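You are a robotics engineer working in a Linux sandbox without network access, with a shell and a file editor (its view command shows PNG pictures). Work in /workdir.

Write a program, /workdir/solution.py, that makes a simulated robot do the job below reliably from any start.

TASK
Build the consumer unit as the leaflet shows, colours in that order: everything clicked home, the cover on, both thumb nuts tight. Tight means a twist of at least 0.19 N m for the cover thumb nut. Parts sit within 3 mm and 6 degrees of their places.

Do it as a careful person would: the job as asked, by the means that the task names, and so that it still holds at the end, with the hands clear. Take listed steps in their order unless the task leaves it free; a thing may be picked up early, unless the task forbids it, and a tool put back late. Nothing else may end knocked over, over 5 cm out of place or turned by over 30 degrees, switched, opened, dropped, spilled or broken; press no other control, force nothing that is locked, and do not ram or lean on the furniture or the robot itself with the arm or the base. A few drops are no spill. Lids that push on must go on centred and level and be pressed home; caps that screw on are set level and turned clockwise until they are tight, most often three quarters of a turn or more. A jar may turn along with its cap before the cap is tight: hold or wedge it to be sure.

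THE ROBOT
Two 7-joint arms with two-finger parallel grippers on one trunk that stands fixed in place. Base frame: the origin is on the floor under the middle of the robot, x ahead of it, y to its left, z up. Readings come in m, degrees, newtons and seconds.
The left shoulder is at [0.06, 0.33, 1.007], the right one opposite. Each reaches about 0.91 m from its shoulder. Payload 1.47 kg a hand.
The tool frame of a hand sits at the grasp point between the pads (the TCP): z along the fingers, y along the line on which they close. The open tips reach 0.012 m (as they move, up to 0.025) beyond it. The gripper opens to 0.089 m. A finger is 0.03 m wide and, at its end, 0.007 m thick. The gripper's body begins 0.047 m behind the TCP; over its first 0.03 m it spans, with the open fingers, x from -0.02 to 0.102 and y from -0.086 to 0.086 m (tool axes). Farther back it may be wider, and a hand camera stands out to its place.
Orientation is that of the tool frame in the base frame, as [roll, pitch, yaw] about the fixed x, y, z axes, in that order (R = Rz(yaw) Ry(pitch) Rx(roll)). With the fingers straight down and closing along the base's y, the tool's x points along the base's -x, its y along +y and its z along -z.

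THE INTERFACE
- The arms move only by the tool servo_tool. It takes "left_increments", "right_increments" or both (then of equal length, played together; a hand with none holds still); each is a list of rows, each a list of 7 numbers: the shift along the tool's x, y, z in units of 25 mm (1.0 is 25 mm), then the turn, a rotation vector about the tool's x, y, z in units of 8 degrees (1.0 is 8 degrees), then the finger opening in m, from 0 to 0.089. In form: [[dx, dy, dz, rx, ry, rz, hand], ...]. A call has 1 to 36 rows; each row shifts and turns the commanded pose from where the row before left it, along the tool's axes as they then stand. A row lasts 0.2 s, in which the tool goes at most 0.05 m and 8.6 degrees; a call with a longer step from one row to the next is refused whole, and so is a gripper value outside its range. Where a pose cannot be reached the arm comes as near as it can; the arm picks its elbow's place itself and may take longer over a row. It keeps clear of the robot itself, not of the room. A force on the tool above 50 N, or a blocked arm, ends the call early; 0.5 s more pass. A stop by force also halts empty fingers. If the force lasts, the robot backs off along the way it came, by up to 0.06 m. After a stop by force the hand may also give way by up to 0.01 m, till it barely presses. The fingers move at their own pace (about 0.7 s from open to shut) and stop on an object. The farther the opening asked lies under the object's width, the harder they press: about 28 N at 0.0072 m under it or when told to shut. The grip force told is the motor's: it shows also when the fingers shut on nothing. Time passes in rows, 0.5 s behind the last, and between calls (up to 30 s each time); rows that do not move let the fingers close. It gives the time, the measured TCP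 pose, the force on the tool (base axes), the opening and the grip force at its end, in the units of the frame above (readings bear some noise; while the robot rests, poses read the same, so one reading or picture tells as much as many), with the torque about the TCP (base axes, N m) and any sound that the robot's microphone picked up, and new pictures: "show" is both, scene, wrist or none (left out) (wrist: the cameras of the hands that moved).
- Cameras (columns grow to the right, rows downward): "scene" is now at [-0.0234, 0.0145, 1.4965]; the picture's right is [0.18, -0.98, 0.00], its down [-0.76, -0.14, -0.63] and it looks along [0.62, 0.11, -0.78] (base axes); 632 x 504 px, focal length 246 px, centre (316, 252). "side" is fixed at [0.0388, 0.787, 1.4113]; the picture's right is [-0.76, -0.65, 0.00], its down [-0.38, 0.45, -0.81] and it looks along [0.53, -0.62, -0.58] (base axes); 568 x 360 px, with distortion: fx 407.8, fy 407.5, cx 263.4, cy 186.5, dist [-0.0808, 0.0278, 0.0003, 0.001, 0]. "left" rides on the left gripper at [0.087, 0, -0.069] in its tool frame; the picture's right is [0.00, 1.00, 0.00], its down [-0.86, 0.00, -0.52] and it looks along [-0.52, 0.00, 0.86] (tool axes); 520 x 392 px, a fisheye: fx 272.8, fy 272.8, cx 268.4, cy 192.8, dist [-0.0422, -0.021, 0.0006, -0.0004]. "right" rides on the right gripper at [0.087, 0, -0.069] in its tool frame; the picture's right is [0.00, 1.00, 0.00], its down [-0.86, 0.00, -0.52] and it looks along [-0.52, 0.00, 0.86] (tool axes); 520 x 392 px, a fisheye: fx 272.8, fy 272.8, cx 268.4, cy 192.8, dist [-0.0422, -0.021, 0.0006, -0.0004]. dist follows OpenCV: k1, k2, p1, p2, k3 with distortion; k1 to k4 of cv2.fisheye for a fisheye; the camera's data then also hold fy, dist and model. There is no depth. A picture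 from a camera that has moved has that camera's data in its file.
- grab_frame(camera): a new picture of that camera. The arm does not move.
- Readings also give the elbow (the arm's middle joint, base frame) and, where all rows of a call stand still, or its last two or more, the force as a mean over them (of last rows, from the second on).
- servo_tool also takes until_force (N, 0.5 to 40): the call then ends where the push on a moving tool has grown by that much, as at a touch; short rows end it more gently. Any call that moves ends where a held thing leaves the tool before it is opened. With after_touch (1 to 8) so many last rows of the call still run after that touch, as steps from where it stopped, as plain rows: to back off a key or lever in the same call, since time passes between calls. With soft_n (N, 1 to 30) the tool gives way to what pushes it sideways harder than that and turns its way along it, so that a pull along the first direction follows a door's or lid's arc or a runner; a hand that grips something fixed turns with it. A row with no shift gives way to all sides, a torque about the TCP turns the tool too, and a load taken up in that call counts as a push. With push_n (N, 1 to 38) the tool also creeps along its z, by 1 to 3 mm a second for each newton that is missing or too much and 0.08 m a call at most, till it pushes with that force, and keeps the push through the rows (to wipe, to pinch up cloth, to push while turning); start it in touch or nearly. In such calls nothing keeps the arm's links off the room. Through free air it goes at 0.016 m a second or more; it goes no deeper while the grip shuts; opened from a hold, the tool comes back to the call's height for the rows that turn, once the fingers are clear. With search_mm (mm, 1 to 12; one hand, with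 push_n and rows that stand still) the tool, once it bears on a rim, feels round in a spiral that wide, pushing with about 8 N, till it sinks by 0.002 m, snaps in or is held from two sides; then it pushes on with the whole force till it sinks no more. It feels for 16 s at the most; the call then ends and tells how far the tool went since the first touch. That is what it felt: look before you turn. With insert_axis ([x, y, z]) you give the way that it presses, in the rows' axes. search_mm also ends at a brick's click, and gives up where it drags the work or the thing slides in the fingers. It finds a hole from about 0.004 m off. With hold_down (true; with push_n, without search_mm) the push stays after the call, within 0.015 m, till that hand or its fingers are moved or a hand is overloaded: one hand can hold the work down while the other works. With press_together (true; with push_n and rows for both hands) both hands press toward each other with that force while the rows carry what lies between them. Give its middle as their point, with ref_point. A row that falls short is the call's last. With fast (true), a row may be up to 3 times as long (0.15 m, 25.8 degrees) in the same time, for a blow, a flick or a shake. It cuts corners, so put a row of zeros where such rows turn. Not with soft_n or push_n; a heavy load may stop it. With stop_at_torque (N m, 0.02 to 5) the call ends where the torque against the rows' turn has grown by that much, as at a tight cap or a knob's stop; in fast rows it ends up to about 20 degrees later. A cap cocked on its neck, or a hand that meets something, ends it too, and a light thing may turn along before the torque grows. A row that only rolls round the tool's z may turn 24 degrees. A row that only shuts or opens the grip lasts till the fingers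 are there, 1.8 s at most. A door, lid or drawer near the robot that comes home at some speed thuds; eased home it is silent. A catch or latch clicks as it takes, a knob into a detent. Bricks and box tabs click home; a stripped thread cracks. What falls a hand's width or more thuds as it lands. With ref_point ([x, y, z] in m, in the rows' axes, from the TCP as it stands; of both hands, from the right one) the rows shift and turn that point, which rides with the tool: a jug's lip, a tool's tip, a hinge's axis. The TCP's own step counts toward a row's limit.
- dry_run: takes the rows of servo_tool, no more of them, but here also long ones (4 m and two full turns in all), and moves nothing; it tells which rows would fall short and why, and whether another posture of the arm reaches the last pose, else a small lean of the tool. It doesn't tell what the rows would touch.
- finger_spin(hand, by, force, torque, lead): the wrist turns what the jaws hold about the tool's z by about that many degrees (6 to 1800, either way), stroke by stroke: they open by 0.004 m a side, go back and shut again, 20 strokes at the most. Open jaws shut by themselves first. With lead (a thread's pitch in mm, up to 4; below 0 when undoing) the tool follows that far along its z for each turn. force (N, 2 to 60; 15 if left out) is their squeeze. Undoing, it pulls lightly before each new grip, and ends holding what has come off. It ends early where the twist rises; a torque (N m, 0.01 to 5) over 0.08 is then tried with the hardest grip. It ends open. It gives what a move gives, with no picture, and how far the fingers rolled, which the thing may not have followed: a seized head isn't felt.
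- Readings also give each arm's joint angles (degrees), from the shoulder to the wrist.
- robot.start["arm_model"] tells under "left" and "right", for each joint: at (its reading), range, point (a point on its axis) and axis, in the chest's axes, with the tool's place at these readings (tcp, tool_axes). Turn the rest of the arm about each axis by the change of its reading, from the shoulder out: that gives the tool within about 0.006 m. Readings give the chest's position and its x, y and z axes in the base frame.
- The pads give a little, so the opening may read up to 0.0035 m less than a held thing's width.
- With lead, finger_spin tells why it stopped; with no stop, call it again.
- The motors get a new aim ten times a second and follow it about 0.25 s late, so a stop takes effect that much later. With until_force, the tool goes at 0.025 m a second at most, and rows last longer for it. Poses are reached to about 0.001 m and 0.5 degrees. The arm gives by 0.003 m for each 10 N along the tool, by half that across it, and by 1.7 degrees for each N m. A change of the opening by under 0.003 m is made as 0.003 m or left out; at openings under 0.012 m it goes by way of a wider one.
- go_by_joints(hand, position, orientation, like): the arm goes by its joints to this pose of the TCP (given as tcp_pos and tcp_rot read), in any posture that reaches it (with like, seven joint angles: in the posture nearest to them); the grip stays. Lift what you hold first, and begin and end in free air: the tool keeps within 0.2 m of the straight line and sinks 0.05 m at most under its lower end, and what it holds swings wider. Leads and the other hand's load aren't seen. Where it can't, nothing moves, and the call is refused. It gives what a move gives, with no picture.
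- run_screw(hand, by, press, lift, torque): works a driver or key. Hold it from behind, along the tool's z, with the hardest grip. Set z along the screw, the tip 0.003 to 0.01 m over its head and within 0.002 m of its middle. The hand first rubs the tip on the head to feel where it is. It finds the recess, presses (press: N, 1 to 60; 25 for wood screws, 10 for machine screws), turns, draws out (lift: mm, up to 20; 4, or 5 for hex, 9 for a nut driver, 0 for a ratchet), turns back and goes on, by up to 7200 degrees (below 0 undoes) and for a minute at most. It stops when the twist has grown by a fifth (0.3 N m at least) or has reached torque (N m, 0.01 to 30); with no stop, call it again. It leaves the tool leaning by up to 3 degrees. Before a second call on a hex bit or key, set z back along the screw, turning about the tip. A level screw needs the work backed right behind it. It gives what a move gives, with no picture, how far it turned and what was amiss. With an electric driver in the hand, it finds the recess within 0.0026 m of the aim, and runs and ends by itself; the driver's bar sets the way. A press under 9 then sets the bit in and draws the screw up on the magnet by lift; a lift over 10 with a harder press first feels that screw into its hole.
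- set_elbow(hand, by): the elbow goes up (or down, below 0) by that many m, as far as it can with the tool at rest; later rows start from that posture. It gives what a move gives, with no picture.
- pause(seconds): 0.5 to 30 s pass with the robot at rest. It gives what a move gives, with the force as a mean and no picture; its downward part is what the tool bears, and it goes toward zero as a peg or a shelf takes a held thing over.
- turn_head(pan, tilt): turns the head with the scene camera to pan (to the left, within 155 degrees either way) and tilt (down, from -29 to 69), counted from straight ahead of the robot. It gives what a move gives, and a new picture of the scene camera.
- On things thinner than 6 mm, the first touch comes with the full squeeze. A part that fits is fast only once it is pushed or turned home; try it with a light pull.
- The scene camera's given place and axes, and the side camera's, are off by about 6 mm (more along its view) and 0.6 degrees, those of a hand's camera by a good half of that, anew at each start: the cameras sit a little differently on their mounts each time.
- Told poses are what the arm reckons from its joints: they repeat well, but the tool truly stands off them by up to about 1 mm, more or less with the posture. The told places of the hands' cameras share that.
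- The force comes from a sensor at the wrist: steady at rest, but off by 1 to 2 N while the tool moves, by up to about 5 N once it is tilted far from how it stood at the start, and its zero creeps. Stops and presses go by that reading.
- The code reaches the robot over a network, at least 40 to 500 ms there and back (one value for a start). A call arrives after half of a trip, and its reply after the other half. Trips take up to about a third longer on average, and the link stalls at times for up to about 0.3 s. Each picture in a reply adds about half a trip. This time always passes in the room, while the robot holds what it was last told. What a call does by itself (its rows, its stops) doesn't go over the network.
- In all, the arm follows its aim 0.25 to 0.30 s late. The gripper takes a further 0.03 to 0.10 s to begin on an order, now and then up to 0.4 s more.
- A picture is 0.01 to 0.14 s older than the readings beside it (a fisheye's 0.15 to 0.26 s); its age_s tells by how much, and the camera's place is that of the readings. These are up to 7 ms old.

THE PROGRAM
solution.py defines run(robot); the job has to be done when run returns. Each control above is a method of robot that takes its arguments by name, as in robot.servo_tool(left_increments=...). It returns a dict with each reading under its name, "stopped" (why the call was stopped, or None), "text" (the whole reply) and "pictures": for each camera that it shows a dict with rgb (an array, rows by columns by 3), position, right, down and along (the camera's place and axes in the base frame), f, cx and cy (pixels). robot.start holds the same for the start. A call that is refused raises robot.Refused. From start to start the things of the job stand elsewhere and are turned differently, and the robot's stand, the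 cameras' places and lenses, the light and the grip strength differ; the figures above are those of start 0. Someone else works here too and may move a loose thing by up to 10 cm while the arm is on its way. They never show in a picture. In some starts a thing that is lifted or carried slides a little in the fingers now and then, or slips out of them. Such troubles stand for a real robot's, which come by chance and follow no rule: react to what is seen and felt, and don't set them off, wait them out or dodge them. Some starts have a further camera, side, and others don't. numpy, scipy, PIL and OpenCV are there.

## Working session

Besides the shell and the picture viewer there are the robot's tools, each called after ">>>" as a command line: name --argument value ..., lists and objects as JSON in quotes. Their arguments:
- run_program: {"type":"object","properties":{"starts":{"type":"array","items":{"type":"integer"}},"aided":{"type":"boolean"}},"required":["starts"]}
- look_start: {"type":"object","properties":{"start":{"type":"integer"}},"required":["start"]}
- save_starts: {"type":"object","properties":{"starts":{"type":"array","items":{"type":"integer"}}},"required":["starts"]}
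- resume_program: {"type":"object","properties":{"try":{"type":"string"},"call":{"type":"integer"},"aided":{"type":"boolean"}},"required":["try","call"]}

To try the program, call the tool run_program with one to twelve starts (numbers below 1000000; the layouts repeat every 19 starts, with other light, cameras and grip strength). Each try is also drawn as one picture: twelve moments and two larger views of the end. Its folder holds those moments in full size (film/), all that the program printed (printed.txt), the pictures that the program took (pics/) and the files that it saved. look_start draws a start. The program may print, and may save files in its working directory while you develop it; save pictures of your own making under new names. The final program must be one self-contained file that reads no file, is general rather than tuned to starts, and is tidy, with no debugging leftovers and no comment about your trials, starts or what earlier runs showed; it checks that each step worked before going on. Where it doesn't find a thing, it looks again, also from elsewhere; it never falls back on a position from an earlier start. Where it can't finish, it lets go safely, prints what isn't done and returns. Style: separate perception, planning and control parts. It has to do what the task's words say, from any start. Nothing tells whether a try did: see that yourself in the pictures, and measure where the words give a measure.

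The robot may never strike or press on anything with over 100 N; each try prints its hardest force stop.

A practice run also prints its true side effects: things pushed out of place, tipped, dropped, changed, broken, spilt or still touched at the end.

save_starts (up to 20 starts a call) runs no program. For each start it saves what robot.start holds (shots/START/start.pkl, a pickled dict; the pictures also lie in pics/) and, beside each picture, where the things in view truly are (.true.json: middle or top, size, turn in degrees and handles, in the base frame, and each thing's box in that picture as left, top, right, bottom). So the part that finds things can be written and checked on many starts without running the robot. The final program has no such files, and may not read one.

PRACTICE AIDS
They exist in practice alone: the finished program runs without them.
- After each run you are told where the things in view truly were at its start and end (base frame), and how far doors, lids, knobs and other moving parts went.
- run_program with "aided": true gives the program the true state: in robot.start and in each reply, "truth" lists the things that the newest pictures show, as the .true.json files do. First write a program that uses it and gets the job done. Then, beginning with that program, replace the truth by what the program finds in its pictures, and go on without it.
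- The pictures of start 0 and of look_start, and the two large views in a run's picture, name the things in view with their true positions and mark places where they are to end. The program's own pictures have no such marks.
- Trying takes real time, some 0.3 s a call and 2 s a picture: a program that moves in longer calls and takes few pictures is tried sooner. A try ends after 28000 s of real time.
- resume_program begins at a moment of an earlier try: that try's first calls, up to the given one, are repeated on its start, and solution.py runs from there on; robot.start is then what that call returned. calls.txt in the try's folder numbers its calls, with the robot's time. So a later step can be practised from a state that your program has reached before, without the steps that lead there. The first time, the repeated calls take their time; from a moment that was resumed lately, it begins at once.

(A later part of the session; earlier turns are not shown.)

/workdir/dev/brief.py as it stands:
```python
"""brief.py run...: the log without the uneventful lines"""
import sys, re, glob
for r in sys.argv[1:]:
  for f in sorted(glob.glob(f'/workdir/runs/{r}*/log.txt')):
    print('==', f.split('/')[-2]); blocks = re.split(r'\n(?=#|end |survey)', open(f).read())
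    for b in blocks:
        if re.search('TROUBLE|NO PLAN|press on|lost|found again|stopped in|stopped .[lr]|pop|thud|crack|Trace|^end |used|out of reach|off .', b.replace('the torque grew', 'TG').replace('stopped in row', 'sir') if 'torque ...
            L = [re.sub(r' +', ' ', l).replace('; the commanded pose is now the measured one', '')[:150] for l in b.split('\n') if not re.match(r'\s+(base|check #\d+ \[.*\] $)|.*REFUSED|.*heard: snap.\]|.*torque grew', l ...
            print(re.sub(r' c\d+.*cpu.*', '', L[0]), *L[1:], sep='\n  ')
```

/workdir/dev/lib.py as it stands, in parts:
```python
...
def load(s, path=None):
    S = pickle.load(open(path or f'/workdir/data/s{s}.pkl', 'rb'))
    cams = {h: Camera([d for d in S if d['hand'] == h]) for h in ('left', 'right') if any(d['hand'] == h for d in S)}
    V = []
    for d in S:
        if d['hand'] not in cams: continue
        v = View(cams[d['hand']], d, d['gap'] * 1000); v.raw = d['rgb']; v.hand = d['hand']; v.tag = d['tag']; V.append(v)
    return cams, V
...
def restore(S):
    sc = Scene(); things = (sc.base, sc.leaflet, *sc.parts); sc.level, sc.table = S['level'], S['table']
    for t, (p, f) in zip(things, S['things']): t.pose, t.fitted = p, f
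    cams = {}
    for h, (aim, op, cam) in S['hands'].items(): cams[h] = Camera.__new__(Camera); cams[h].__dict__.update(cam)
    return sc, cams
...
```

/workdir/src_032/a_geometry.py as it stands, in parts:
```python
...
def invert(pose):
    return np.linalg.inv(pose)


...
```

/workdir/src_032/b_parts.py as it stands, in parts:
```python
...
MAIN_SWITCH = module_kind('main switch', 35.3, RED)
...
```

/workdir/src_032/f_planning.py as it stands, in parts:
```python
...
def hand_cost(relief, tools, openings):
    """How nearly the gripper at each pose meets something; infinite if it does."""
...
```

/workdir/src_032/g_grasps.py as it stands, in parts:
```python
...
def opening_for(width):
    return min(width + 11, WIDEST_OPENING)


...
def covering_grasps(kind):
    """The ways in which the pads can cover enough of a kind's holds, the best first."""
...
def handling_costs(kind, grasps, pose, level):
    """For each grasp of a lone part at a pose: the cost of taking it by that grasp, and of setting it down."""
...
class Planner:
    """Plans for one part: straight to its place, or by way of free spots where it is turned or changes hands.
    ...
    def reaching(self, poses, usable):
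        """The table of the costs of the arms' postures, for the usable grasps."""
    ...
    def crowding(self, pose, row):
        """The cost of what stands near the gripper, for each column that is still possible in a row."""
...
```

```bash
cd /workdir && cat src/h_control.py && cat src/i_job.py
```

```text
# ======================================================================================================
# Control: one hand
# ======================================================================================================

ROWS_PER_CALL, ROW_UNITS, SQUEEZE = 36, np.repeat([25.0, 8.0], 3), 9.0


class Trouble(Exception):
    """A step did not go as planned."""


def subdivide(poses, stride, twist):
    """The same path in steps no longer than a stride and a twist. A repeated pose stays as a pause."""
    path = [poses[0]]
    for start, end in zip(poses, poses[1:]):
        between, (distance, angle) = invert(start) @ end, apart(start, end)
        count = max(1, int(np.ceil(max(distance / stride, angle / twist) - 1e-6)))
        motion = np.append(between[:3, 3], rotation_vector(between))
        path += [start @ nudge(motion * (index + 1) / count) for index in range(count)]
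    return path


class Hand:
    """An arm with its gripper and camera. Its aim is the commanded pose, its pose the measured one."""

    def __init__(self, robot, side, readings):
        self.robot, self.side, self.camera = robot, side, None
        self.snaps = self.pops = 0      # how often a part has been heard to click home, and to come loose
        self.note(readings)
        self.aim, self.opening = self.pose, self.gap

    def note(self, reply):
        position, angles, gap, self.force, self.torque, self.joints = (
            np.array(reply[f'{self.side}_{name}'])
            for name in ('tcp_pos', 'tcp_rot', 'finger_gap', 'ft_force', 'torque', 'joint angles'))
        self.pose = pose_from(position * 1000, Rotation.from_euler('xyz', angles, degrees=True).as_matrix())
        self.gap, lines = float(gap) * 1000, reply['text'].splitlines()
        self.stopped = reply['stopped'] or next((line for line in lines if 'out of reach' in line), None)
        heard = ' '.join(line for line in lines if line.startswith('heard'))
        self.snaps += heard.count('snap') + heard.count('click')
        self.pops += heard.count('pop')
        return reply

    def height_over(self, pose):
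        return self.pose[2, 3] - pose[2, 3]

    def increments(self, path):
        """The rows for a path. The arm takes shifts in tenths of a millimetre, so each makes up for the last."""
        rows, pose = [], path[0]
        for end in path[1:]:
            step = invert(pose) @ end
            motion = np.append(step[:3, 3].round(1), rotation_vector(step).round(2))
            rows.append([*(motion / ROW_UNITS).tolist(), float(np.clip(self.opening, 0, WIDEST_OPENING)) / 1000])
            pose = pose @ nudge(motion)
        return {f'{self.side}_increments': rows}

    def follow(self, poses, stride=36.0, twist=7.5, **options):
        """Goes through some poses; returns whether it came to the end."""
        path = subdivide([self.aim, *poses], stride, twist)
        for first in range(0, len(path) - 1, ROWS_PER_CALL):
            piece = path[first:first + ROWS_PER_CALL + 1]
            self.note(self.robot.servo_tool(**self.increments(piece), **options))
            self.aim = self.pose if self.stopped else piece[-1]
            if self.stopped:
                return False
        return True

    def move(self, poses, stride=36.0, tolerance=2.0):
        """Goes through some poses in free air, and corrects what it misses the last one by."""
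        for tries_left in (2, 1, 0) if len(poses) else ():
            if not self.follow(poses, stride):
                raise Trouble(self.stopped)
            miss = max(apart(self.pose, self.aim) * np.array([1, 2]))
            if miss < (tolerance if tries_left else 3):
                return
            if not tries_left:
                raise Trouble('the hand does not get to its aim')
            poses, self.aim = [self.aim] * 2, self.pose

    def swing(self, tool, joints, splits=2):
        """Goes by its joints to a pose in a given posture. A way that is refused is gone in pieces, or by rows."""
        angles = Rotation.from_matrix(tool[:3, :3]).as_euler('xyz', degrees=True)
        try:
            self.note(self.robot.go_by_joints(hand=self.side, position=(tool[:3, 3] / 1000).tolist(),
                                              orientation=angles.tolist(), like=joints.tolist()))
        except self.robot.Refused:
            way = np.linspace(self.joints, joints, 5)
            tools = link_poses(self.side, way)[:, 7]
            if splits:
                self.swing(tools[2], way[2], splits - 1)
                return self.swing(tool, joints, splits - 1)
            self.follow([*tools[1:-1], tool])
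        self.aim = self.pose if self.stopped else tool
        if self.stopped:
            raise Trouble(self.stopped)

    def feel(self, poses, force, stride=5.0):
        """Goes through some poses till it meets a force; returns whether it did."""
        if not self.follow(poses, stride, until_force=force) and not re.search('was asked|its limit|blocked', self.stopped):
            raise Trouble(self.stopped)
        return bool(self.stopped)

    def set_fingers(self, opening):
        self.opening = opening
        self.follow([self.aim])

    def holds(self, width):
        return self.opening < width and abs(self.gap - width) < 2.5

    def snap(self):
        """A picture of the hand's camera, with the fingers' gap."""
        reply = self.note(self.robot.servo_tool(**self.increments([self.aim] * 3), show='wrist'))
        return reply['pictures'][self.side], self.gap

    def look(self):
        return View(self.camera, *self.snap())


# ======================================================================================================
# Control: taking parts, setting them down and fitting them
# ======================================================================================================

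FIRM_PUSHES = 22.0, 30.0, 37.0
TIGHT_TORQUE, THREAD_PITCH, MOST_STROKES = 0.27, 0.8, 40


def pick_up(hand, way_down, width):
    """Lowers the open fingers round a part and squeezes it."""
    if hand.feel(way_down, 5) and hand.height_over(way_down[-1]) > 1.5:
        raise Trouble('the fingers met something on their way down')
    hand.set_fingers(width - SQUEEZE)
    if not hand.holds(width):
        raise Trouble('the fingers did not close on the part')


def set_down(hand, way_down):
    """Lowers a held part till it touches, which it should a little under the end of a way. Returns how much too early."""
    if not hand.feel(way_down, 5):
        hand.feel([raised(way_down[-1], -16)], 3, stride=1.5)
    return hand.height_over(way_down[-1])


def touch(hand, force, depth):
    """Goes straight down till it meets a light force or has sunk by some depth, and eases off."""
    if not hand.feel([raised(hand.aim, -depth - force / 2)], force, stride=1.0):
        hand.follow([hand.pose])


def press(hand, force):
    """Pushes down with some force on what it already touches, and eases off."""
    if not hand.feel([bearing_down(hand.side, hand.joints, raised(hand.aim, -6), force + 2)], force, stride=1.7):
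        hand.follow([hand.pose], stride=8)


def press_till_click(hand, snaps):
    """Pushes down harder and harder till more than so many clicks have been heard; returns whether they were."""
    for force in FIRM_PUSHES:
        if hand.snaps == snaps:
            press(hand, force)
    return hand.snaps > snaps


def click_home(hand, seat, fitting, tries):
    """Pushes a held part down into its seat. Returns whether it clicked; if not, it is in the seat's mouth."""
    for above in tries @ seat:
        hand.move([above] * 2, stride=5, tolerance=0.9)
        snaps, pops = hand.snaps, hand.pops
        touch(hand, fitting.push, fitting.entry + 4)
        if hand.snaps == snaps and 0 < hand.height_over(seat) - fitting.mouth < 1.6:
            press(hand, 1.5 * fitting.push)
        if hand.height_over(seat) < fitting.mouth or hand.snaps - snaps > hand.pops - pops:
            return press_till_click(hand, snaps)
        hand.follow([raised(hand.aim, -hand.height_over(above))], stride=5)
    raise Trouble('the part does not go into its seat')


def press_home(hand, tool):
    """Presses on a part with the fingertips; tool is their pose when it is home. Returns whether it clicked."""
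    snaps = hand.snaps
    hand.move([raised(tool, 12)])
    touch(hand, 6, 17)
    return press_till_click(hand, snaps)


def lower_over(hand, seat, fitting, tries):
    """Lowers a held part over what it has to slip over, feeling round if it comes to rest too high or tilts the hand."""
    for above in tries @ seat:
        hand.move([above] * 2, stride=5, tolerance=0.7)
        hand.feel([raised(above, -fitting.entry - 8)], fitting.push, stride=1.5)
        if hand.height_over(seat) + fitting.overhang * np.radians(apart(hand.pose, above)[1]) < fitting.mouth:
            return
        hand.follow([raised(hand.aim, -hand.height_over(above))], stride=5)
    raise Trouble('the part does not go down to its place')


class Screwing:
    """Turns a held nut down its stud in strokes. The tool may lean, so it swings round the stud, not round itself."""

    def __init__(self, hand, seat, stud, width):
        self.hand, self.seat, self.stud, self.width = hand, seat, stud, width
        self.angle, self.height = 0.0, hand.height_over(seat)

    def pose(self, angle, height):
        return shift(*self.stud, height) @ turn(Z, angle) @ shift(*-self.stud) @ self.seat

    def turn_to(self, angle, sink=0.0, **options):
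        """Swings to an angle; returns whether it came there."""
        count = max(1, int(np.ceil(abs(angle - self.angle) / 7)))
        steps = np.linspace((self.angle, self.height), (angle, max(self.height - sink, 0.3)), count + 1)[1:]
        arrived = self.hand.follow([self.pose(*step) for step in steps], **options)
        self.angle, self.height = rotation_vector(self.hand.aim @ invert(self.seat))[2], steps[-1, 1]
        if not arrived and 'torque grew' not in self.hand.stopped:
            raise Trouble(self.hand.stopped)
        return arrived

    def twist(self):
        """The torque about the stud that holds the nut back."""
        lever = (self.hand.pose[:3, 3] - np.append(self.stud, 0)) / 1000
        return self.hand.torque[2] + np.cross(lever, self.hand.force)[2]

    def tighten(self, idle, readings):
        """Goes on in small steps to the end of the stroke; returns whether the nut got tight."""
        while self.angle > -NUT_STROKE / 2 + 1:
            self.turn_to(self.angle - 4)
            readings.append(self.twist() - idle)
            if np.mean(readings[-2:]) > TIGHT_TORQUE or np.sum(np.array(readings) > 0.8 * TIGHT_TORQUE) > 5:
                return True
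        return False

    def run(self, tries):
        hand, half, readings = self.hand, NUT_STROKE / 2, [0.0]
        self.turn_to(half)
        idle = self.twist()
        lower_over(hand, self.pose(half, 0), NUT.fitting, tries)
        self.height = hand.height_over(self.seat) - 1
        for _ in range(MOST_STROKES):
            if not self.turn_to(-half, THREAD_PITCH * NUT_STROKE / 360, stop_at_torque=0.08):
                if self.tighten(idle, readings):
                    return
            hand.set_fingers(opening_for(self.width))
            self.turn_to(half)
            idle = self.twist()
            hand.set_fingers(self.width - SQUEEZE)
            if not hand.holds(self.width):
                raise Trouble('the nut has left its stud')
        raise Trouble('the nut does not get tight')


# ======================================================================================================
# The job
# ======================================================================================================

SURVEY = {'left': ((510, 470), (740, 420), (740, 140), (510, 270), (510, 70)),
          'right': ((510, -430), (740, -380), (740, -140), (510, -250), (510, -70))}
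TALLEST_PART, STEPS_PER_PART = 84.0, 14
ROOM_FOR_THE_LOST = Kind('room over the unit for a part that may have fallen on it', Shape([box(160, 110, (0, 125), WHITE)]))


def viewpoint(side, target, distance, yaw=0.0, tilt=0.0):
    """The tool pose from which the camera looks at a point, or the nearest one within reach."""
    tool = turn(Z, yaw) @ turn(Y, tilt) @ turn(X, 180)
    return within_reach(side, shift(*target - carry(tool @ CAMERA_ON_TOOL, distance * Z)[0]) @ tool, margin=10)


class Assembly:
    """Builds the unit, one step of the leaflet after the other. One hand works at a time; the other is parked."""

    def __init__(self, robot):
        readings = robot.pause(seconds=0.5)
        self.hands = {side: Hand(robot, side, readings) for side in SHOULDERS}
        self.scene = Scene()
        self.hand = None    # the hand at work
        self.held = None    # the step for which it has closed on a part

    # ------------------------------------------------------------------------------ moving about

    def airspace(self, opening=0, over_all=False):
        """The free air for the working hand with what it holds, also once its fingers are at another opening."""
        scene, held = self.scene, self.held
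        load = [*hand_points(round(max(self.hand.opening, 0))), *hand_points(round(opening))]
        things = scene.known(held and held.part)
        if held:
            load.append(carry(invert(held.grasp.tool), held.part.kind.shape.edge_samples(8)[0]))
        if scene.lost:
            things.append(Thing(ROOM_FOR_THE_LOST, scene.base.pose))
        return Airspace(self.hand.side, Relief(things, scene.table), scene.level + TALLEST_PART * over_all, np.vstack(load))

    def fly(self, tool, airspace):
        """Takes the working hand through the air to a pose, by way of its parking place if need be."""
        hand = self.hand
        flight = airspace.flight(hand.joints, hand.aim, tool)
        if flight is None:
            parking = PARKING[hand.side]
            if tool is parking or not airspace.flight(Posture(hand.side, parking).joints(), parking, tool):
                raise Trouble('there is no way through the air')
            self.fly(parking, airspace)
            return self.fly(tool, airspace)
        up, joints, down = flight
        hand.move(up, stride=25)
        hand.swing(down[0], joints)
        hand.move(down[1:])

    def use(self, side):
        if self.hand is not self.hands[side]:
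            self.park()
            self.hand = self.hands[side]
        return self.hand

    def park(self):
        if self.hand is not None:
            self.fly(PARKING[self.hand.side], self.airspace(over_all=True))
            self.hand = None

    # ------------------------------------------------------------------------------ looking

    def photograph(self, side, tools):
        """Views from as many of some poses as the hand can get to."""
        hand, shots = self.use(side), []
        for tool in tools:
            with contextlib.suppress(Trouble):
                airspace = self.airspace(over_all=True)
                self.fly(airspace.above(tool), airspace)
                if hand.opening > 0:
                    hand.set_fingers(0)
                shots.append(hand.snap())
        hand.camera = hand.camera or Camera([picture for picture, _ in shots])
        return [View(hand.camera, *shot) for shot in shots]

    def overview(self, side, spots, yaw=0.0):
        targets = [np.array([*spot, self.scene.level]) for spot in spots]
        return self.photograph(side, [viewpoint(side, target, 330, yaw, -31 * (yaw == 0)) for target in targets])

    def circle(self, side, target, distance):
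        """Views of a point from four sides."""
        bearing = np.degrees(np.arctan2(*(target - SHOULDERS[side])[1::-1]))
        return self.photograph(side, [viewpoint(side, target, distance, bearing + roll) for roll in (-125, -50, 50, 125)])

    def survey(self):
        """Looks at the whole table, and at the base from all round."""
        scene, views = self.scene, []
        for side, hand in self.hands.items():
            hand.swing(PARKING[side], Posture(side, PARKING[side]).joints())
        for side in SURVEY:
            views += self.overview(side, SURVEY[side])
        if not scene.find_base(views):
            raise Trouble('the base is not to be seen')
        for side in reversed(SURVEY):
            views += self.circle(side, scene.base.pose[:3, 3], 270)
        if not scene.calibrate(views):
            raise Trouble('the base does not look as it should')
        scene.find_missing(views)

    def look_closely(self, part, views, area, last):
        """Finds a part that may have fallen, first roughly in some views and then from close by."""
        scene = self.scene
        scene.find_fallen(part, views, area, last)
        rough = Thing(part.kind, last if part.pose is None else part.pose)
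        side = min(SHOULDERS, key=lambda side: abs(rough.centre[1] - SHOULDERS[side][1]) - 200 * (self.hands[side] is self.hand))
        views = self.circle(side, rough.centre, 200 + part.kind.shape.radius / 2) + best_views(views, rough.centre, 2)
        slack = 50 + part.kind.shape.radius
        scene.find_fallen(part, views, rough.centre[:2] + np.array([[-slack], [slack]]), rough.pose)

    def find_again(self, thing):
        """Looks for a thing: round where it was last, then all over the table, then from other sides."""
        scene, views = self.scene, []
        last = scene.lost.setdefault(thing, scene.base.pose)
        spots = sorted(((side, spot) for side in SURVEY for spot in SURVEY[side]),
                       key=lambda item: np.linalg.norm(item[1] - last[:2, 3]))
        for batch, yaw, area in ((spots[:3], 0, last[:2, 3] + [[-170], [170]]), (spots[3:], 0, WORK_AREA),
                                 (spots, 70, WORK_AREA), (spots, -70, WORK_AREA)):
            if thing.pose is not None:
                break
            for side in sorted({side for side, _ in batch}, key=lambda side: self.hands[side] is not self.hand):
                views += self.overview(side, [spot for owner, spot in batch if owner == side], yaw)
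            scene.forget_gone(views)
            scene.find_missing(views, area)
            self.look_closely(thing, views[-10:], area, last)
        del scene.lost[thing]

    # ------------------------------------------------------------------------------ one step

    def take(self, step):
        """Looks at a part from close by and takes it. Returns False if things no longer lie as planned."""
        scene, part, grasp, hand = self.scene, step.part, step.grasp, self.use(step.side)
        before, opening = part.pose, opening_for(grasp.width)
        lookout = self.airspace(opening).above(step.source @ grasp.tool @ shift(z=-HOVER))
        self.fly(lookout, self.airspace(opening, over_all=apart(hand.aim, lookout)[0] > 150))
        hand.set_fingers(opening)
        scene.check(hand.look(), part)
        if scene.lost or max(apart(before, part.pose)) > 4:
            return False
        tool, airspace = part.pose @ invert(before) @ step.source @ grasp.tool, self.airspace(opening)
        self.fly(airspace.above(tool), airspace)
        self.held = step
        pick_up(hand, airspace.way_down(hand.aim, tool), grasp.width)
        return True

    def carry_to(self, tool):
        """Carries the held part to above a pose of the tool, and returns the free air."""
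        airspace = self.airspace()
        self.fly(airspace.above(tool), airspace)
        if not self.hand.holds(self.held.grasp.width):
            raise Trouble('the part has slipped out of the fingers')
        return airspace

    def let_go(self, pose):
        self.hand.set_fingers(opening_for(self.held.grasp.width))
        self.held.part.pose, self.held = pose, None

    def put_down(self, pose, slack=22):
        """Sets the held part down. If it touches too early, it has slid in the fingers or, beyond some slack, met something."""
        part, tool = self.held.part, pose @ self.held.grasp.tool
        airspace = self.carry_to(tool)
        early = set_down(self.hand, airspace.way_down(self.hand.aim, raised(tool, 6)))
        if early > slack:
            raise Trouble('something lies where the part was to be set down')
        self.let_go(pose)
        return early < 4

    def install(self, step):
        scene, hand, kind, fitting = self.scene, self.hand, step.part.kind, step.part.kind.fitting
        place = invert(scene.base.pose) @ step.target
        airspace = self.carry_to(step.target @ step.grasp.tool)
        view = hand.look()
        grip = scene.track_in_hand(step.part, view, step.grasp)
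        scene.track_base(view)
        goal = scene.base.pose @ place
        seat = goal @ grip
        entry = shift(*fitting.sidestep * scene.base.pose[:3, 0]) @ raised(seat, fitting.entry)
        way_down = airspace.way_down(hand.aim, entry)
        hand.move(way_down[:1] * 2)
        if hand.feel(way_down, 6):
            raise Trouble('the part met something above its place')
        tries, home = plan_tries(fitting, scene.base.pose, seat), True
        if kind is COVER:
            lower_over(hand, seat, fitting, tries)
        elif kind is NUT:
            Screwing(hand, seat, goal[:2, 3], step.grasp.width).run(tries)
        else:
            home = click_home(hand, seat, fitting, tries)
        if not (home or fitting.steady):
            raise Trouble('the part does not click home')
        self.let_go(goal)
        if not (home or self.press_on(step.part) or self.press_on(step.part)):
            raise Trouble('the part does not click home when it is pressed')
        if kind is COVER and not scene.confirm(self.circle(hand.side, step.part.centre, 270), step.part):
            raise Trouble('the cover does not lie flat on the base')
        step.part.fitted = True

    def press_on(self, part):
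        """Presses on a part that stands in its seat, and returns whether it clicked."""
        side, tool = plan_press(part, self.scene.base.pose, self.hand.side)
        hand, airspace = self.use(side), self.airspace(part.kind.fitting.straddle)
        self.fly(airspace.above(tool), airspace)
        hand.set_fingers(part.kind.fitting.straddle)
        return press_home(hand, tool)

    def unlatched(self):
        """How many of the fitted parts have been heard to come loose, and not to click home again."""
        clicking = [part for part in self.scene.parts if part.fitted and part.kind.fitting.top]
        return max(len(clicking) - sum(hand.snaps - hand.pops for hand in self.hands.values()), 0)

    def secure(self, place, unlatched):
        """Presses on the row of parts, the nearest to a place first, while more than so many are unlatched."""
        row = [part for part in self.scene.parts if part.fitted and part.kind in (*MODULES, BLANK)]
        for part in sorted(row, key=lambda part: apart(part.pose, self.scene.base.pose @ place)[0]):
            if self.unlatched() > unlatched:
                with contextlib.suppress(Trouble):
                    self.press_on(part)

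    def empty_hand(self):
        """After trouble: puts a part that is still held back where it came from, and has it looked for."""
        step, hand = self.held, self.hand
        if step is not None:
            if hand.holds(step.grasp.width):
                self.put_down(step.source, slack=np.inf)
            else:
                self.let_go(step.source if hand.opening > step.grasp.width else hand.pose @ invert(step.grasp.tool))
                airspace = self.airspace()
                hand.move(airspace.climb(hand.aim, airspace.above(hand.aim)[2, 3])[1:])
            self.scene.lose(step.part)

    # ------------------------------------------------------------------------------ the whole

    def fit(self, kind, place):
        """Brings one part of a kind to a place in the base, in as many steps as that takes."""
        scene, banned = self.scene, []
        for _ in range(STEPS_PER_PART):
            step = None
            try:
                self.empty_hand()
                while scene.lost:
                    self.find_again(next(iter(scene.lost)))
                if all(part.pose is None for part in scene.loose(kind)):
                    self.find_again(scene.loose(kind)[0])
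                step = choose_step(scene, kind, scene.base.pose @ place, banned)
                if step is None:
                    break
                if self.take(step):
                    if step.final:
                        return self.install(step)
                    if not (self.put_down(step.target) and Thing(step.part.kind, step.source).lies_flat(scene.level)):
                        scene.lose(step.part)
            except Trouble:
                if step is not None:
                    banned.append(step.source @ step.grasp.tool)
        raise Trouble(f'the {kind.name} could not be brought to its place')

    def build(self):
        if self.scene.table is None:
            self.survey()
        for kind, place in BUILD[len(BUILD) - len(self.scene.loose()):]:
            unlatched = self.unlatched()
            self.fit(kind, place)
            self.secure(place, unlatched)

    def stand_back(self):
        for action in (self.empty_hand, self.empty_hand, self.park):
            with contextlib.suppress(Trouble):
                action()


def run(robot):
    assembly = Assembly(robot)
    try:
        assembly.build()
    except Trouble as trouble:
        print(f'Stopped, as {trouble}. Not fitted:', ', '.join(part.kind.name for part in assembly.scene.loose()))
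    assembly.stand_back()
    if assembly.unlatched():
        print(f'{assembly.unlatched()} of the fitted parts came loose and were not heard to click home again.')
```

```bash
cd /workdir && cat src/e_scene.py && cat dev/lib.py && cat dev/debug.py && cat dev/mk.py
```

```text
# ======================================================================================================
# Perception: what is believed of the whole table
# ======================================================================================================

USUAL_TABLE_HEIGHT = 740.0
SEARCH_ORDER = (*reversed(MODULES), NEUTRAL_BAR, EARTH_BAR, NUT, GROMMET, BLANK)    # what hides others first


def showing(views, thing):
    """The views that show a good part of a large thing."""
    probes = carry(thing.pose, np.array([[x, y, 0] for x in (-60, 60) for y in (0, 60)]))
    return [view for view in views if view.shows(view.pixels(probes)).sum() >= 2]


class Scene:
    """The table, the base, the leaflet and the parts. A thing's pose is None while it is not known."""

    def __init__(self):
        self.level = USUAL_TABLE_HEIGHT
        self.table = None
        self.base, self.leaflet = Thing(BASE), Thing(LEAFLET)
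        self.parts = [Thing(kind) for kind, _ in BUILD]
        self.lost = {}      # the things that have to be looked for, each with its last pose

    def known(self, *left_out):
        things = (self.base, self.leaflet, *self.parts)
        return [thing for thing in things if thing.pose is not None and thing not in left_out]

    def loose(self, kind=None):
        return [part for part in self.parts if not part.fitted and kind in (None, part.kind)]

    def find_base(self, views):
        """Finds the base roughly, with cameras whose mounts are not yet known."""
        score, pose = Search(views, [], self.level).find_large(BASE)
        self.base.pose = pose if score > 0.15 else None
        return self.base.pose is not None

    def calibrate(self, views):
        """Finds the cameras' mounts, the table's height and the base's pose from many views of the base."""
        base, poses = self.base, []

        def adjust(camera, stages, height_spread):
            mount, start = camera.mount, base.pose

            def apply(values):
                camera.mount = mount @ nudge(values[:6])
                base.pose = shift(*values[6:9]) @ spun(start, values[9])

            own = showing([view for view in views if view.camera is camera], base)
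            contours = fit(base, own, [], apply, [4, 4, 4, 0.5, 0.5, 0.5, 20, 20, height_spread, 5], stages)
            return support(contours, base.pose)[0]

        cameras = list({id(view.camera): view.camera for view in views}.values())
        for camera in cameras:
            adjust(camera, COARSE[:1] * 2 + COARSE * 2 + FINE, 10)
            poses.append(base.pose)
        seen_level = np.mean([pose[2, 3] for pose in poses])
        if abs(seen_level - self.level) > 5:
            self.level = seen_level
        shares = []
        for index, camera in enumerate(cameras):
            base.pose = shift(z=self.level - poses[index][2, 3]) @ poses[index]
            shares.append(adjust(camera, COARSE[1:] + FINE * 2, 1e-4))
            poses[index] = base.pose
        base.pose = pose_from(np.mean(poses, 0)[:3, 3], np.mean(poses, 0)[:3, :3])
        return min(shares) > 0.55

    def find_missing(self, views, area=WORK_AREA):
        """Looks for every thing whose pose is not known."""
        search = Search(views, self.known(), self.level)
        for thing in (*(part for part in self.parts if part.kind is COVER), self.leaflet):
            if thing.pose is None:
                score, thing.pose = search.find_large(thing.kind, area)
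                if score * fit_standing(thing, showing(views, thing), search.known, COARSE[:1] + COARSE + FINE)[0] > 0.15:
                    search.add(thing)
                else:
                    thing.pose = None
        for part in (part for kind in SEARCH_ORDER for part in self.parts if part.kind is kind):
            if part.pose is None:
                score, pose = search.find_small(part.kind, area)
                if score > 0.15:
                    part.pose = pose
                    self.settle_way_round(part, views)
                    search.add(part)
        if self.table is None:
            self.table = search.table_outline()

    def find_fallen(self, part, views, area, last):
        """Looks for a part in any pose. Keeps what was believed of it if nothing is found."""
        score, pose = FallenSearch(part.kind, views, self.known(part), self.level).find(area, last)
        if score > 0.1:
            rests = np.array(part.kind.rests)
            part.pose = max(alike(part.kind, pose), key=lambda twin: (rests[:, 2, :3] @ twin[2, :3]).max())
            self.settle_way_round(part, views)
            sunk = shift(z=self.level + rests[part.rest, 2, 3] - part.pose[2, 3]) @ part.pose
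            if Thing(part.kind, sunk).lies_flat(self.level) and apart(sunk, part.pose)[0] < 2.5:
                part.pose = sunk

    def settle_way_round(self, part, views):
        """Turns a module end for end if the label on its nose shows that it lies so."""
        if part.kind in MODULES:
            turned = Thing(part.kind, part.pose @ turn(Z, 180))
            as_is, as_turned = agreement(views, (part, turned), self.known(part))
            if as_turned > 2 * as_is + 0.05:
                part.pose = turned.pose

    def lose(self, thing):
        self.lost[thing], thing.pose = thing.pose, None

    def check(self, view, thing):
        """Refits a thing that should be in a view, and notes whatever is no longer where it was."""
        self.settle_way_round(thing, [view])
        share, count = fit_standing(thing, [view], self.known(thing), COARSE[1:] + FINE)
        if share < 0.55 or count < 12:
            self.lose(thing)
        self.forget_gone([view])

    def confirm(self, views, part):
        """Refits a part in all six ways, and returns whether it lies as it was believed to."""
        start, corners = part.pose, part.kind.shape.corners

        def apply(values):
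            part.pose = start @ nudge(values)

        share, _ = support(fit(part, views, self.known(part), apply, [2, 2, 10, 4, 4, 1], COARSE * 2 + FINE), part.pose)
        if share > 0.6 and np.linalg.norm(carry(part.pose, corners) - carry(start, corners), axis=1).max() < 7:
            part.pose = start
        return part.pose is start

    def forget_gone(self, views):
        for view in views:
            for thing in self.gone(view):
                self.lose(thing)

    def track_base(self, view):
        """Refits the base as the arm now reckons it; keeps the old pose if too little of it shows."""
        base, start = self.base, self.base.pose
        others = [thing for thing in self.known(base) if not thing.fitted]
        whole = Thing(Kind('unit', Shape([solid.moved(invert(start) @ thing.pose) for thing in self.known(*others)
                                          for solid in thing.kind.shape.solids])), start)
        share, count = fit_standing(whole, [view], others, FINE, spread=(0.5, 0.5, 0.05))
        if share > 0.6 and count > 60 and apart(start, whole.pose)[0] < 3:
            for thing in self.known(*others):
                thing.pose = whole.pose @ invert(start) @ thing.pose

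    def track_in_hand(self, thing, view, grasp):
        """The tool's pose in a held part's frame: as planned, unless a view plainly shows another."""
        tip, others = shift(z=finger_reach(grasp.width) - 5), self.known(thing)

        def apply(values):
            thing.pose = view.tool @ tip @ nudge(values) @ invert(grasp.tool @ tip)

        apply(np.zeros(6))
        planned = support([Contour(view, thing, others)], thing.pose)[0]
        twist = 0.5 if thing.kind.symmetry else 1e-3
        share, count = support(fit(thing, [view], others, apply, [3, 0.3, 3, 0.5, 3, twist], COARSE * 2 + FINE), thing.pose)
        return invert(thing.pose) @ view.tool if count >= 25 and share > max(planned + 0.1, 0.65) else grasp.tool

    def gone(self, view):
        """The loose things that a view should show plainly, but does not."""
        missing = []
        for thing in (part for part in self.loose() if part.pose is not None):
            offset = view.eye - thing.centre
            shown = view.shows(view.pixels(carry(thing.pose, thing.kind.shape.corners))).mean()
            if offset[2] > 0.55 * np.linalg.norm(offset) and shown > 0.6:
                contour = Contour(view, thing, self.known(thing))
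                pixels, normals, _ = contour.project(thing.pose)
                seen = contour.by_colour(pixels, normals, 5)[1][contour.contrasting] > 0.2
                if len(seen) > 25 and seen.mean() < 0.3:
                    missing.append(thing)
        return missing

import sys, glob, pickle, time, re, os
_src = ''.join(open(f).read() for f in sorted(glob.glob('/workdir/src/*.py')))
open('/tmp/built.py', 'w').write(_src)
exec(compile(_src, '/tmp/built.py', 'exec'))
np.set_printoptions(precision=2, suppress=True, linewidth=200)
def load(s, path=None):
    S = pickle.load(open(path or f'/workdir/data/s{s}.pkl', 'rb'))
    cams = {h: Camera([d for d in S if d['hand'] == h]) for h in ('left', 'right') if any(d['hand'] == h for d in S)}
    V = []
    for d in S:
        if d['hand'] not in cams: continue
        v = View(cams[d['hand']], d, d['gap'] * 1000); v.raw = d['rgb']; v.hand = d['hand']; v.tag = d['tag']; V.append(v)
    return cams, V
def truth(s):
    out = []; cur = None
    for l in open('/workdir/data/all.txt'):
        if l.startswith('=='): cur = int(l.split()[-1]); continue
        if cur == s % 19:
            m = re.match(r'\s*(.*?) (\[.*?\]) (\[.*?\]) (\S+) (\S+)', l)
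            out.append((m[1], np.array(eval(m[2])) * 1000, float(m[4]), float(m[5])))
    return out
def overlay(v, things, sc=2, fingers=True):
    raw = v.raw if hasattr(v, 'raw') else np.clip(v.rgb * 220, 0, 255).astype(np.uint8)
    im = cv2.resize(raw[:, :, ::-1], None, fx=sc, fy=sc, interpolation=cv2.INTER_CUBIC).copy()
    if fingers:
        cs, _ = cv2.findContours(cv2.resize(v.clear, None, fx=sc, fy=sc).astype(np.uint8), cv2.RETR_LIST, cv2.CHAIN_APPROX_NONE); cv2.drawContours(im, cs, -1, (0, 255, 255), 1)
    for t in things:
        c = Contour(v, t, [o for o in things if o is not t])
        if not len(c.points): continue
        for u, k in zip((c.project(t.pose)[0] + 0.5) * sc - 0.5, c.contrasting):
            cv2.circle(im, (int(u[0] * 16), int(u[1] * 16)), 10, (255, 0, 255) if k else (255, 255, 0), -1, cv2.LINE_AA, 4)
    return im
def sheet(ims, cols, fn):
    H = max(i.shape[0] for i in ims); W = max(i.shape[1] for i in ims)
    m = np.zeros((H * -(-len(ims) // cols), W * min(cols, len(ims)), 3), np.uint8)
    for j, i in enumerate(ims): m[j // cols * H:j // cols * H + i.shape[0], j % cols * W:j % cols * W + i.shape[1]] = i
    cv2.imwrite(fn, m)
KINDS = {k.name: k for k in list(globals().values()) if isinstance(k, Kind)}
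def scene(s, views=True):
    T, m, tb = pickle.load(open(f'/workdir/data/scene{s}.pkl', 'rb')); sc = Scene(); sc.table = tb
    for t, (n, p) in zip((sc.base, sc.leaflet, *sc.parts), T): t.pose = p
    if not views: return sc
    cams, V = load(s)
    for h in cams: cams[h].mount = m[h]
    return sc, V
def shots(run):
    S = pickle.load(open(glob.glob(f'/workdir/runs/{run}*')[0] + '/shots.pkl', 'rb'))
    for d in S: d['rgb'] = cv2.imdecode(d['rgb'], 1)
    return {d['tag']: d for d in S}
def restore(S):
    sc = Scene(); things = (sc.base, sc.leaflet, *sc.parts); sc.level, sc.table = S['level'], S['table']
    for t, (p, f) in zip(things, S['things']): t.pose, t.fitted = p, f
    cams = {}
    for h, (aim, op, cam) in S['hands'].items(): cams[h] = Camera.__new__(Camera); cams[h].__dict__.update(cam)
    return sc, cams
def view_of(d):
    sc, cams = restore(d['state']); v = View(cams[d['hand']], d, d['gap'] * 1000); v.raw = d['rgb']; v.hand = d['hand']; return sc, v


# ---- development wrapper
import pickle, base64, time, traceback
np.set_printoptions(precision=1, suppress=True, linewidth=200)
LOG = open('log.txt', 'w')
def log(*a): print(*a, file=LOG, flush=True)
KINDS = {k.name: k for k in list(globals().values()) if isinstance(k, Kind)}
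class Spy:
    def __init__(s, robot, n0): s.r, s.n, s.clock, s.start, s.Refused, s.last = robot, n0, 0, robot.start, robot.Refused, None
    def __getattr__(s, name):
        f = getattr(s.r, name)
        def g(**kw):
            s.n += 1
            try: r = f(**kw)
            except s.Refused as e: log('      #%d %s REFUSED' % (s.n, name), str(e)[:200]); raise
            if 'clock' in r: s.clock = r['clock']; s.last = r
            extra = [l[:150] for l in r['text'].split('\n') if l and not l.startswith(('clock', 'left_', 'right_', 'chest', 'head pan', 'left joints', 'right joints', 'every row', 'truth', 'stops so far')) and 'as much as was asked' not in l]
            if extra: log('      #%d %s' % (s.n, name), extra)
            return r
        return g
def dump_state(A):
    sc = A.scene; things = (sc.base, sc.leaflet, *sc.parts)
    return dict(n=G['spy'].n, level=sc.level, table=sc.table, things=[(t.pose, t.fitted) for t in things], lost={things.index(t): v for t, v in sc.lost.items()},
                busy=A.hand and A.hand.side, hands={h: (x.aim, x.opening, x.camera.__dict__) for h, x in A.hands.items()})
def load_state(A, S):
    sc = A.scene; things = (sc.base, sc.leaflet, *sc.parts); sc.level, sc.table = S['level'], S['table']
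    for t, (p, f) in zip(things, S['things']): t.pose, t.fitted = p, f
    sc.lost = {things[i]: v for i, v in S['lost'].items()}; A.hand = A.hands.get(S['busy'])
    for h, (aim, op, cam) in S['hands'].items():
        x = A.hands[h]; x.aim, x.opening = aim, op; x.camera = Camera.__new__(Camera); x.camera.__dict__.update(cam)
def wrap(cls, name, before=None, after=None):
    f = getattr(cls, name) if not isinstance(cls, dict) else cls[name]
    def g(*a, **k):
        c = before(*a, **k) if before else None
        try: r = f(*a, **k)
        except Trouble as e:
            if not getattr(e, 'told', 0): log('   TROUBLE in', name, e); e.told = 1
            raise
        if after: after(c, r, *a, **k)
        return r
    if isinstance(cls, dict): cls[name] = g
    else: setattr(cls, name, g)
def delta(a, b):
    d = invert(a) @ b; return np.r_[d[:3, 3], rotation_vector(d)]
STATES, SHOTS, G = {}, [], {}
def b_plan(*a):
    G.pop('verbose', 0); STATES[G['spy'].n] = dump_state(G['A']); return time.process_time()
def a_plan(t, st, sc, kind, *r):
    G.pop('seat', 0); R = G['spy']
    if st is None: return log('#%d NO PLAN' % R.n, kind.name)
    g = st.grasp; a, b = st.source @ g.tool, st.target @ g.tool
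    log(f'#{R.n} t{R.clock:.0f} {st.part.kind.name} r{st.part.rest} {st.source[:2, 3].round()} {st.side} w{g.width:.0f} lean {lean_of(a):.0f}/{lean_of(b):.0f} roll {Posture(st.side, a).roll:.0f}/{Posture(st.side, b).roll:.0f}',
        'FINAL' if st.final else f'-> {st.target[:2, 3].round()}', 'tip', (g.tool @ shift(z=finger_reach(g.width)))[:3, 3], f'c{st.cost:.1f} cpu{time.process_time() - t:.1f}')
wrap(globals(), 'choose_step', b_plan, a_plan)
def a_snap(c, r, h):
    d = dict(r[0]); A = G['A']; d.update(hand=h.side, gap=r[1] / 1000, tag=h.robot.n, state=dump_state(A) if all(x.camera for x in A.hands.values()) else None, truth=h.robot.last.get('truth'),
        held=A.held and (A.scene.parts.index(A.held.part), A.held.grasp.tool, A.held.grasp.width))
    d['rgb'] = cv2.imencode('.png', d['rgb'])[1]; SHOTS.append(d)
wrap(Hand, 'snap', None, a_snap)
def a_swing(c, r, h, tool, joints, *a):
    if np.abs(h.joints - joints).max() > 12 or apart(h.pose, tool)[0] > 3: log('      swing #%d off' % h.robot.n, joints.round(), h.joints.round(), np.round(apart(h.pose, tool), 1))
wrap(Hand, 'swing', None, a_swing)
wrap(Scene, 'check', lambda s, v, t: t.pose, lambda p, r, s, v, t: log('   check #%d' % G['spy'].n, 'lost' if t.pose is None else delta(p, t.pose), [x.kind.name for x in s.lost] or ''))
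wrap(Scene, 'track_base', lambda s, v: s.base.pose, lambda p, r, s, v: log('   base #%d' % G['spy'].n, delta(p, s.base.pose)[[0, 1, 5]], s.base.pose[:2, 3]))
def a_feel(c, r, h, poses, force, stride=5):
    if 'seat' in G: log('     feel', force, r, G['A'].scene.base.pose[:3, :3].T @ (h.pose - G['seat'])[:3, 3], 'CLICK' * (h.snaps > c), 'gap %.1f' % h.gap, 'tilt %.1f' % apart(h.pose, poses[-1])[1], 'F', h.force)
    elif r and (force > 3 or abs(h.height_over(poses[-1]) - 10) > 1.5): log('     feel', force, 'stopped %.1f above' % h.height_over(poses[-1]))
wrap(Hand, 'feel', lambda h, *a, **k: h.snaps, a_feel)
wrap(Scene, 'confirm', lambda s, v, p: p.pose, lambda c, r, s, v, p: log('   confirm #%d' % G['spy'].n, r, np.round(G['support'], 2), delta(c, p.pose), *true_of(p)))
def a_tight(c, r, S, idle, readings): log('     tighten', r, 'stroke', G.get('strokes'), 'angle %.0f gap %.1f' % (S.angle, S.hand.gap), ' '.join('%.2f' % x for x in readings[c:]))
wrap(Screwing, 'tighten', lambda S, i, r: len(r), a_tight)
def a_turn(c, r, S, angle, *a, **k):
    if k: G['strokes'] += 1; G['nutlog'].append('%.0f/%.0f' % (np.linalg.norm(S.hand.force), S.hand.gap * 10 - 230))
wrap(Screwing, 'turn_to', None, a_turn)
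wrap(Screwing, 'run', lambda S, t: G.update(strokes=0, nutlog=[], seat=S.seat), lambda c, r, S, t: log('     force/gap', *G['nutlog'], 't%.0f' % G['spy'].clock))
def true_of(thing):
    c = [(np.array(t['centre']) * 1000 - thing.centre, t['tilt']) for t in G['spy'].last.get('truth', []) if thing.kind.name.split()[0] in t['name']]
    return min(c, key=lambda c: np.linalg.norm(c[0]), default='')
_support = support
def support(contours, pose):
    G['support'] = r = _support(contours, pose); return r
wrap(Scene, 'track_in_hand', None, lambda c, r, s, t, v, g: log('   inhand', delta(g.tool, invert(t.pose) @ v.tool), np.round(G['support'], 2), 'NONE' if r is None else 'used' * (r is not g.tool), 'true', *true_of(Thing(t.kind, v.tool @ invert(g.tool)))))
for fn in ('click_home', 'lower_over', 'press_home'):
    if fn in globals(): wrap(globals(), fn, lambda h, seat, *a: G.update(seat=seat), lambda *a: G.pop('seat', 0))
wrap(globals(), 'pick_up', lambda *a: G.pop('seat', 0), lambda c, r, h, tool, w: abs(h.gap - w) > 0.6 and log('   picked gap %.1f' % h.gap))
wrap(Assembly, 'press_on', lambda A, p: log('   press on', p.kind.name), lambda c, r, A, p: log('   pressed', A.hand.side, 'lean %.0f' % lean_of(A.hand.aim), r))
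for fn in ('take', 'install', 'put_down', 'empty_hand', 'park'): wrap(Assembly, fn)
wrap(Assembly, 'find_again', lambda A, t: A.scene.lost.get(t), lambda c, r, A, t: log('   found again #%d' % G['spy'].n, t.kind.name, c is not None and c[:2, 3], '->', *([None] if t.pose is None else (t.centre, t.rest, 'flat' if t.lies_flat(A.scene.level) else t.pose[2, :3].round(2).tolist(), *true_of(t)))))
wrap(FallenSearch, 'find', None, lambda c, r, F, *a: log('     fallen #%d %.2f' % (G['spy'].n, r[0]), Thing(F.kind, r[1]).centre, r[1][2, :3].round(2).tolist()))
def a_survey(c, r, A):
    sc = A.scene; log('survey: level', sc.level, 'base', sc.base.pose[:2, 3], 'missing', [t.kind.name for t in (sc.leaflet, *sc.parts) if t.pose is None], 'cpu %.0f' % time.process_time())
wrap(Assembly, 'survey', None, a_survey)
_init = Assembly.__init__
def init(A, robot):
    _init(A, robot); G['A'] = A
    if STATE: load_state(A, pickle.loads(base64.b64decode(STATE)))
Assembly.__init__ = init
_run = run
def run(robot):
    spy = G['spy'] = Spy(robot, N0)
    try: _run(spy)
    except Exception: log(traceback.format_exc()[-700:]); print('EXC', traceback.format_exc()[-100:])
    log('end #%d t%.0f cpu %.0f' % (spy.n, spy.clock, time.process_time()), 'loose', [p.kind.name for p in G['A'].scene.loose()], 'unlatched', G['A'].unlatched())
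    pickle.dump(STATES, open('states.pkl', 'wb')); pickle.dump(SHOTS, open('shots.pkl', 'wb'))
"""mk.py [run-folder call] [+extra.py]: builds solution.py with the development wrapper; 'final' builds it bare."""
import sys, glob, pickle, base64
src = ''.join(open(f).read() for f in sorted(glob.glob('/workdir/src/*.py')))
args = [a for a in sys.argv[1:] if not a.startswith('+')]
if args != ['final']:
    state, n0 = None, 0
    if args:
        n0 = int(args[1]); S = pickle.load(open(f'/workdir/{args[0]}/states.pkl', 'rb'))[n0]; state = base64.b64encode(pickle.dumps(S)).decode()
    src += open('/workdir/dev/debug.py').read() + f'STATE, N0 = {state!r}, {n0}\n'
    src += ''.join(open(a[1:]).read() for a in sys.argv[1:] if a.startswith('+'))
compile(src, 'solution.py', 'exec'); open('/workdir/solution.py', 'w').write(src)
```

```bash
cd /workdir && export OMP_NUM_THREADS=1 OPENBLAS_NUM_THREADS=1 && cat > /tmp/t84.py <<'E'
exec(open('/workdir/dev/lib.py').read())
S = pickle.load(open('/workdir/runs/032_start84/states.pkl','rb'))[208]
sc, cams = restore(S)
p = [p for p in sc.parts if p.kind is MAIN_SWITCH][0]
print('base', sc.base.pose); print(p.pose); print('in base', invert(sc.base.pose) @ p.pose, p.rest)
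t=time.time()
P = Planner(sc, p)
g = P.grasps
print(len(g.cost), P.rests, time.time()-t)
tk = handling_costs(p.kind, g, p.pose, sc.level)[0]
print('handling ok', np.isfinite(tk).sum(), {w: int((np.isfinite(tk)&(g.width==w)).sum()) for w in np.unique(g.width)})
r = P.reaching(P.poses, np.isfinite(tk)); print('reach', np.isfinite(r).sum())
c = P.crowding(P.poses[0], r[0]); print('crowd', np.isfinite(c+r[0]).sum())
print('take', np.isfinite(P.take).sum())
allg = covering_grasps(p.kind)
tk = handling_costs(p.kind, allg, p.pose, sc.level)[0]
print('all', len(allg.cost), {w: int((np.isfinite(tk)&(allg.width==w)).sum()) for w in np.unique(allg.width)})
tools = p.pose @ allg.tool
for w in np.unique(allg.width):
    s = np.flatnonzero(np.isfinite(tk)&(allg.width==w))
    if len(s):
        hc = hand_cost(P.relief, tools[s], (w, opening_for(w)))
        print(w, len(s), np.isfinite(hc).sum(), 'y tilt', np.unique(tools[s,2,1].round(2)))
    else: print(w, 'y tilt', np.unique(tools[allg.width==w,2,1].round(2)))
E
python /tmp/t84.py; python dev/brief.py 032_start84 | tail -30
```

```text
base [[  0.     1.     0.   644.47]
 [ -1.     0.     0.   -15.91]
 [  0.     0.     1.   740.  ]
 [  0.     0.     0.     1.  ]]
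[[  0.41  -0.9   -0.15 616.78]
 [ -0.    -0.17   0.99  15.6 ]
 [ -0.91  -0.41  -0.07 783.99]
 [  0.     0.     0.     1.  ]]
in base [[  0.     0.17  -0.99 -31.51]
 [  0.41  -0.9   -0.15 -27.68]
 [ -0.91  -0.41  -0.07  43.99]
 [  0.     0.     0.     1.  ]] 1
3843 (0, 1) 1.1282908916473389
handling ok 2 {np.float64(35.3): 0, np.float64(44.8): 0, np.float64(49.5): 2, np.float64(82.0): 0}
reach 4
crowd 0
take 0
all 47410 {np.float64(35.3): 0, np.float64(44.8): 0, np.float64(49.5): 21, np.float64(82.0): 0}
35.3 y tilt [-0.91  0.91]
44.8 y tilt [-0.41  0.41]
49.5 21 7 y tilt [-0.07  0.07]
82.0 y tilt [-0.41  0.41]
== 032_start84
#176 t341 main switch r1 [ 587. -515.] right w82 lean 30/60 roll -40/-13 -> [465. 0.] tip [ 6.4 0. 12.7]
   #188 go_by_joints ['stopped (right hand): the held thing left the tool']
   TROUBLE in swing stopped (right hand): the held thing left the tool
   fallen #200 0.24 [611. 53.5 780.4] [-0.91, -0.41, -0.07]
   fallen #208 0.24 [610.9 53.6 781.3] [-0.91, -0.41, -0.07]
   found again #208 main switch [588.4 -17.8] -> [610.9 53.6 781.3] 1 [-0.91, -0.41, -0.07] [ 0.1 -0.6 0.7] 94
#208 NO PLAN main switch
end #209 t423 cpu 93 loose ['main switch', 'surge module', 'earth leakage module', 'purple breaker', 'purple breaker', 'blue breaker', 'yellow breaker
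  
```

```bash
cd /workdir && python dev/brief.py 032_start85 | grep -v "feel\|inhand" | tail -40; cat dev/brief.py; ls runs | tail -40
```

```text
== 032_start85
#59 t147 cable grommet r0 [ 488. -352.] right w27 lean 0/0 roll 3/-30 FINAL tip [4.1 0. 9.2]
#109 t249 neutral bar r0 [540. 255.] left w80 lean 10/10 roll -9/20 FINAL tip [-0. -0.2 9.4]
#158 t343 earth bar r0 [540. 90.] left w80 lean 20/20 roll 71/34 FINAL tip [ 0. 1.1 10.9]
   press on earth bar
   pressed left lean 19 True
#185 t408 main switch r2 [ 891. -360.] right w45 lean 45/45 roll 13/77 -> [540. 90.] tip [-2.8 0. 61.2]
   #196 go_by_joints ['heard: thud, thud', 'stopped (right hand): the held thing left the tool']
   TROUBLE in swing stopped (right hand): the held thing left the tool
   fallen #206 0.01 [411.4 190.9 774.3] [-0.69, -0.23, -0.68]
   fallen #214 0.01 [423.7 12.5 780.9] [0.0, -1.0, 0.0]
   fallen #229 0.00 [403.5 452.4 760. ] [1.0, -0.0, -0.0]
   fallen #237 0.01 [399.4 194. 752.5] [-1.0, -0.0, -0.0]
   fallen #258 0.00 [ 766.7 -717.9 776. ] [0.09, -0.21, -0.97]
   fallen #266 0.01 [423.5 12. 780.8] [-0.0, 1.0, 0.0]
   fallen #287 0.01 [417.8 -38.9 778.9] [-0.18, 0.98, 0.03]
   fallen #295 0.01 [421.6 123.8 777.7] [-0.0, -1.0, 0.0]
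   found again #295 main switch [546. 82.7] -> None
   fallen #302 0.00 [849.2 -31.4 830.3] [1.0, 0.0, -0.0]
   fallen #310 0.00 [728. 17.7 800.7] [1.0, -0.0, -0.0]
   fallen #325 0.01 [661.2 709.7 776.4] [0.0, 1.0, -0.0]
   fallen #333 0.00 [737.9 86.3 787.2] [1.0, -0.0, -0.0]
   fallen #354 0.00 [ 321.6 -299.4 789.3] [-0.43, -0.86, 0.28]
   fallen #362 0.00 [734.5 85.9 777.8] [1.0, -0.0, 0.0]
   fallen #383 0.00 [ 348.2 -192. 765.8] [1.0, 0.0, 0.0]
   fallen #391 0.00 [737.8 85.7 786.8] [1.0, 0.0, -0.0]
   found again #391 main switch False -> None
#391 NO PLAN main switch
end #392 t1039 cpu 268 loose ['main switch', 'surge module', 'earth leakage module', 'purple breaker', 'purple breaker', 'blue breaker', 'yellow break
  
"""brief.py run...: the log without the uneventful lines"""
import sys, re, glob
for r in sys.argv[1:]:
  for f in sorted(glob.glob(f'/workdir/runs/{r}*/log.txt')):
    print('==', f.split('/')[-2]); blocks = re.split(r'\n(?=#|end |survey)', open(f).read())
    for b in blocks:
        if re.search('TROUBLE|NO PLAN|press on|lost|found again|stopped in|stopped .[lr]|pop|thud|crack|Trace|^end |used|out of reach|off .', b.replace('the torque grew', 'TG').replace('stopped in row', 'sir') if 'torque grew' in b else b) or b.count('feel') > 2:
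            L = [re.sub(r' +', ' ', l).replace('; the commanded pose is now the measured one', '')[:150] for l in b.split('\n') if not re.match(r'\s+(base|check #\d+ \[.*\] $)|.*REFUSED|.*heard: snap.\]|.*torque grew', l)]
            print(re.sub(r' c\d+.*cpu.*', '', L[0]), *L[1:], sep='\n  ')
025_start48
025_start49
026_start40
027_start62
027_start64
027_start65
027_start66
027_start67
027_start68
027_start69
027_start70
027_start71
028_start72
028_start73
028_start74
028_start75
028_start76
028_start77
028_start78
028_start79
028_start80
029_start0
030_start72
030_start74
030_start76
030_start77
030_start78
030_start80
031_start72
031_start78
032_start78
032_start81
032_start82
032_start83
032_start84
032_start85
032_start86
032_start87
032_start88
032_start89
```

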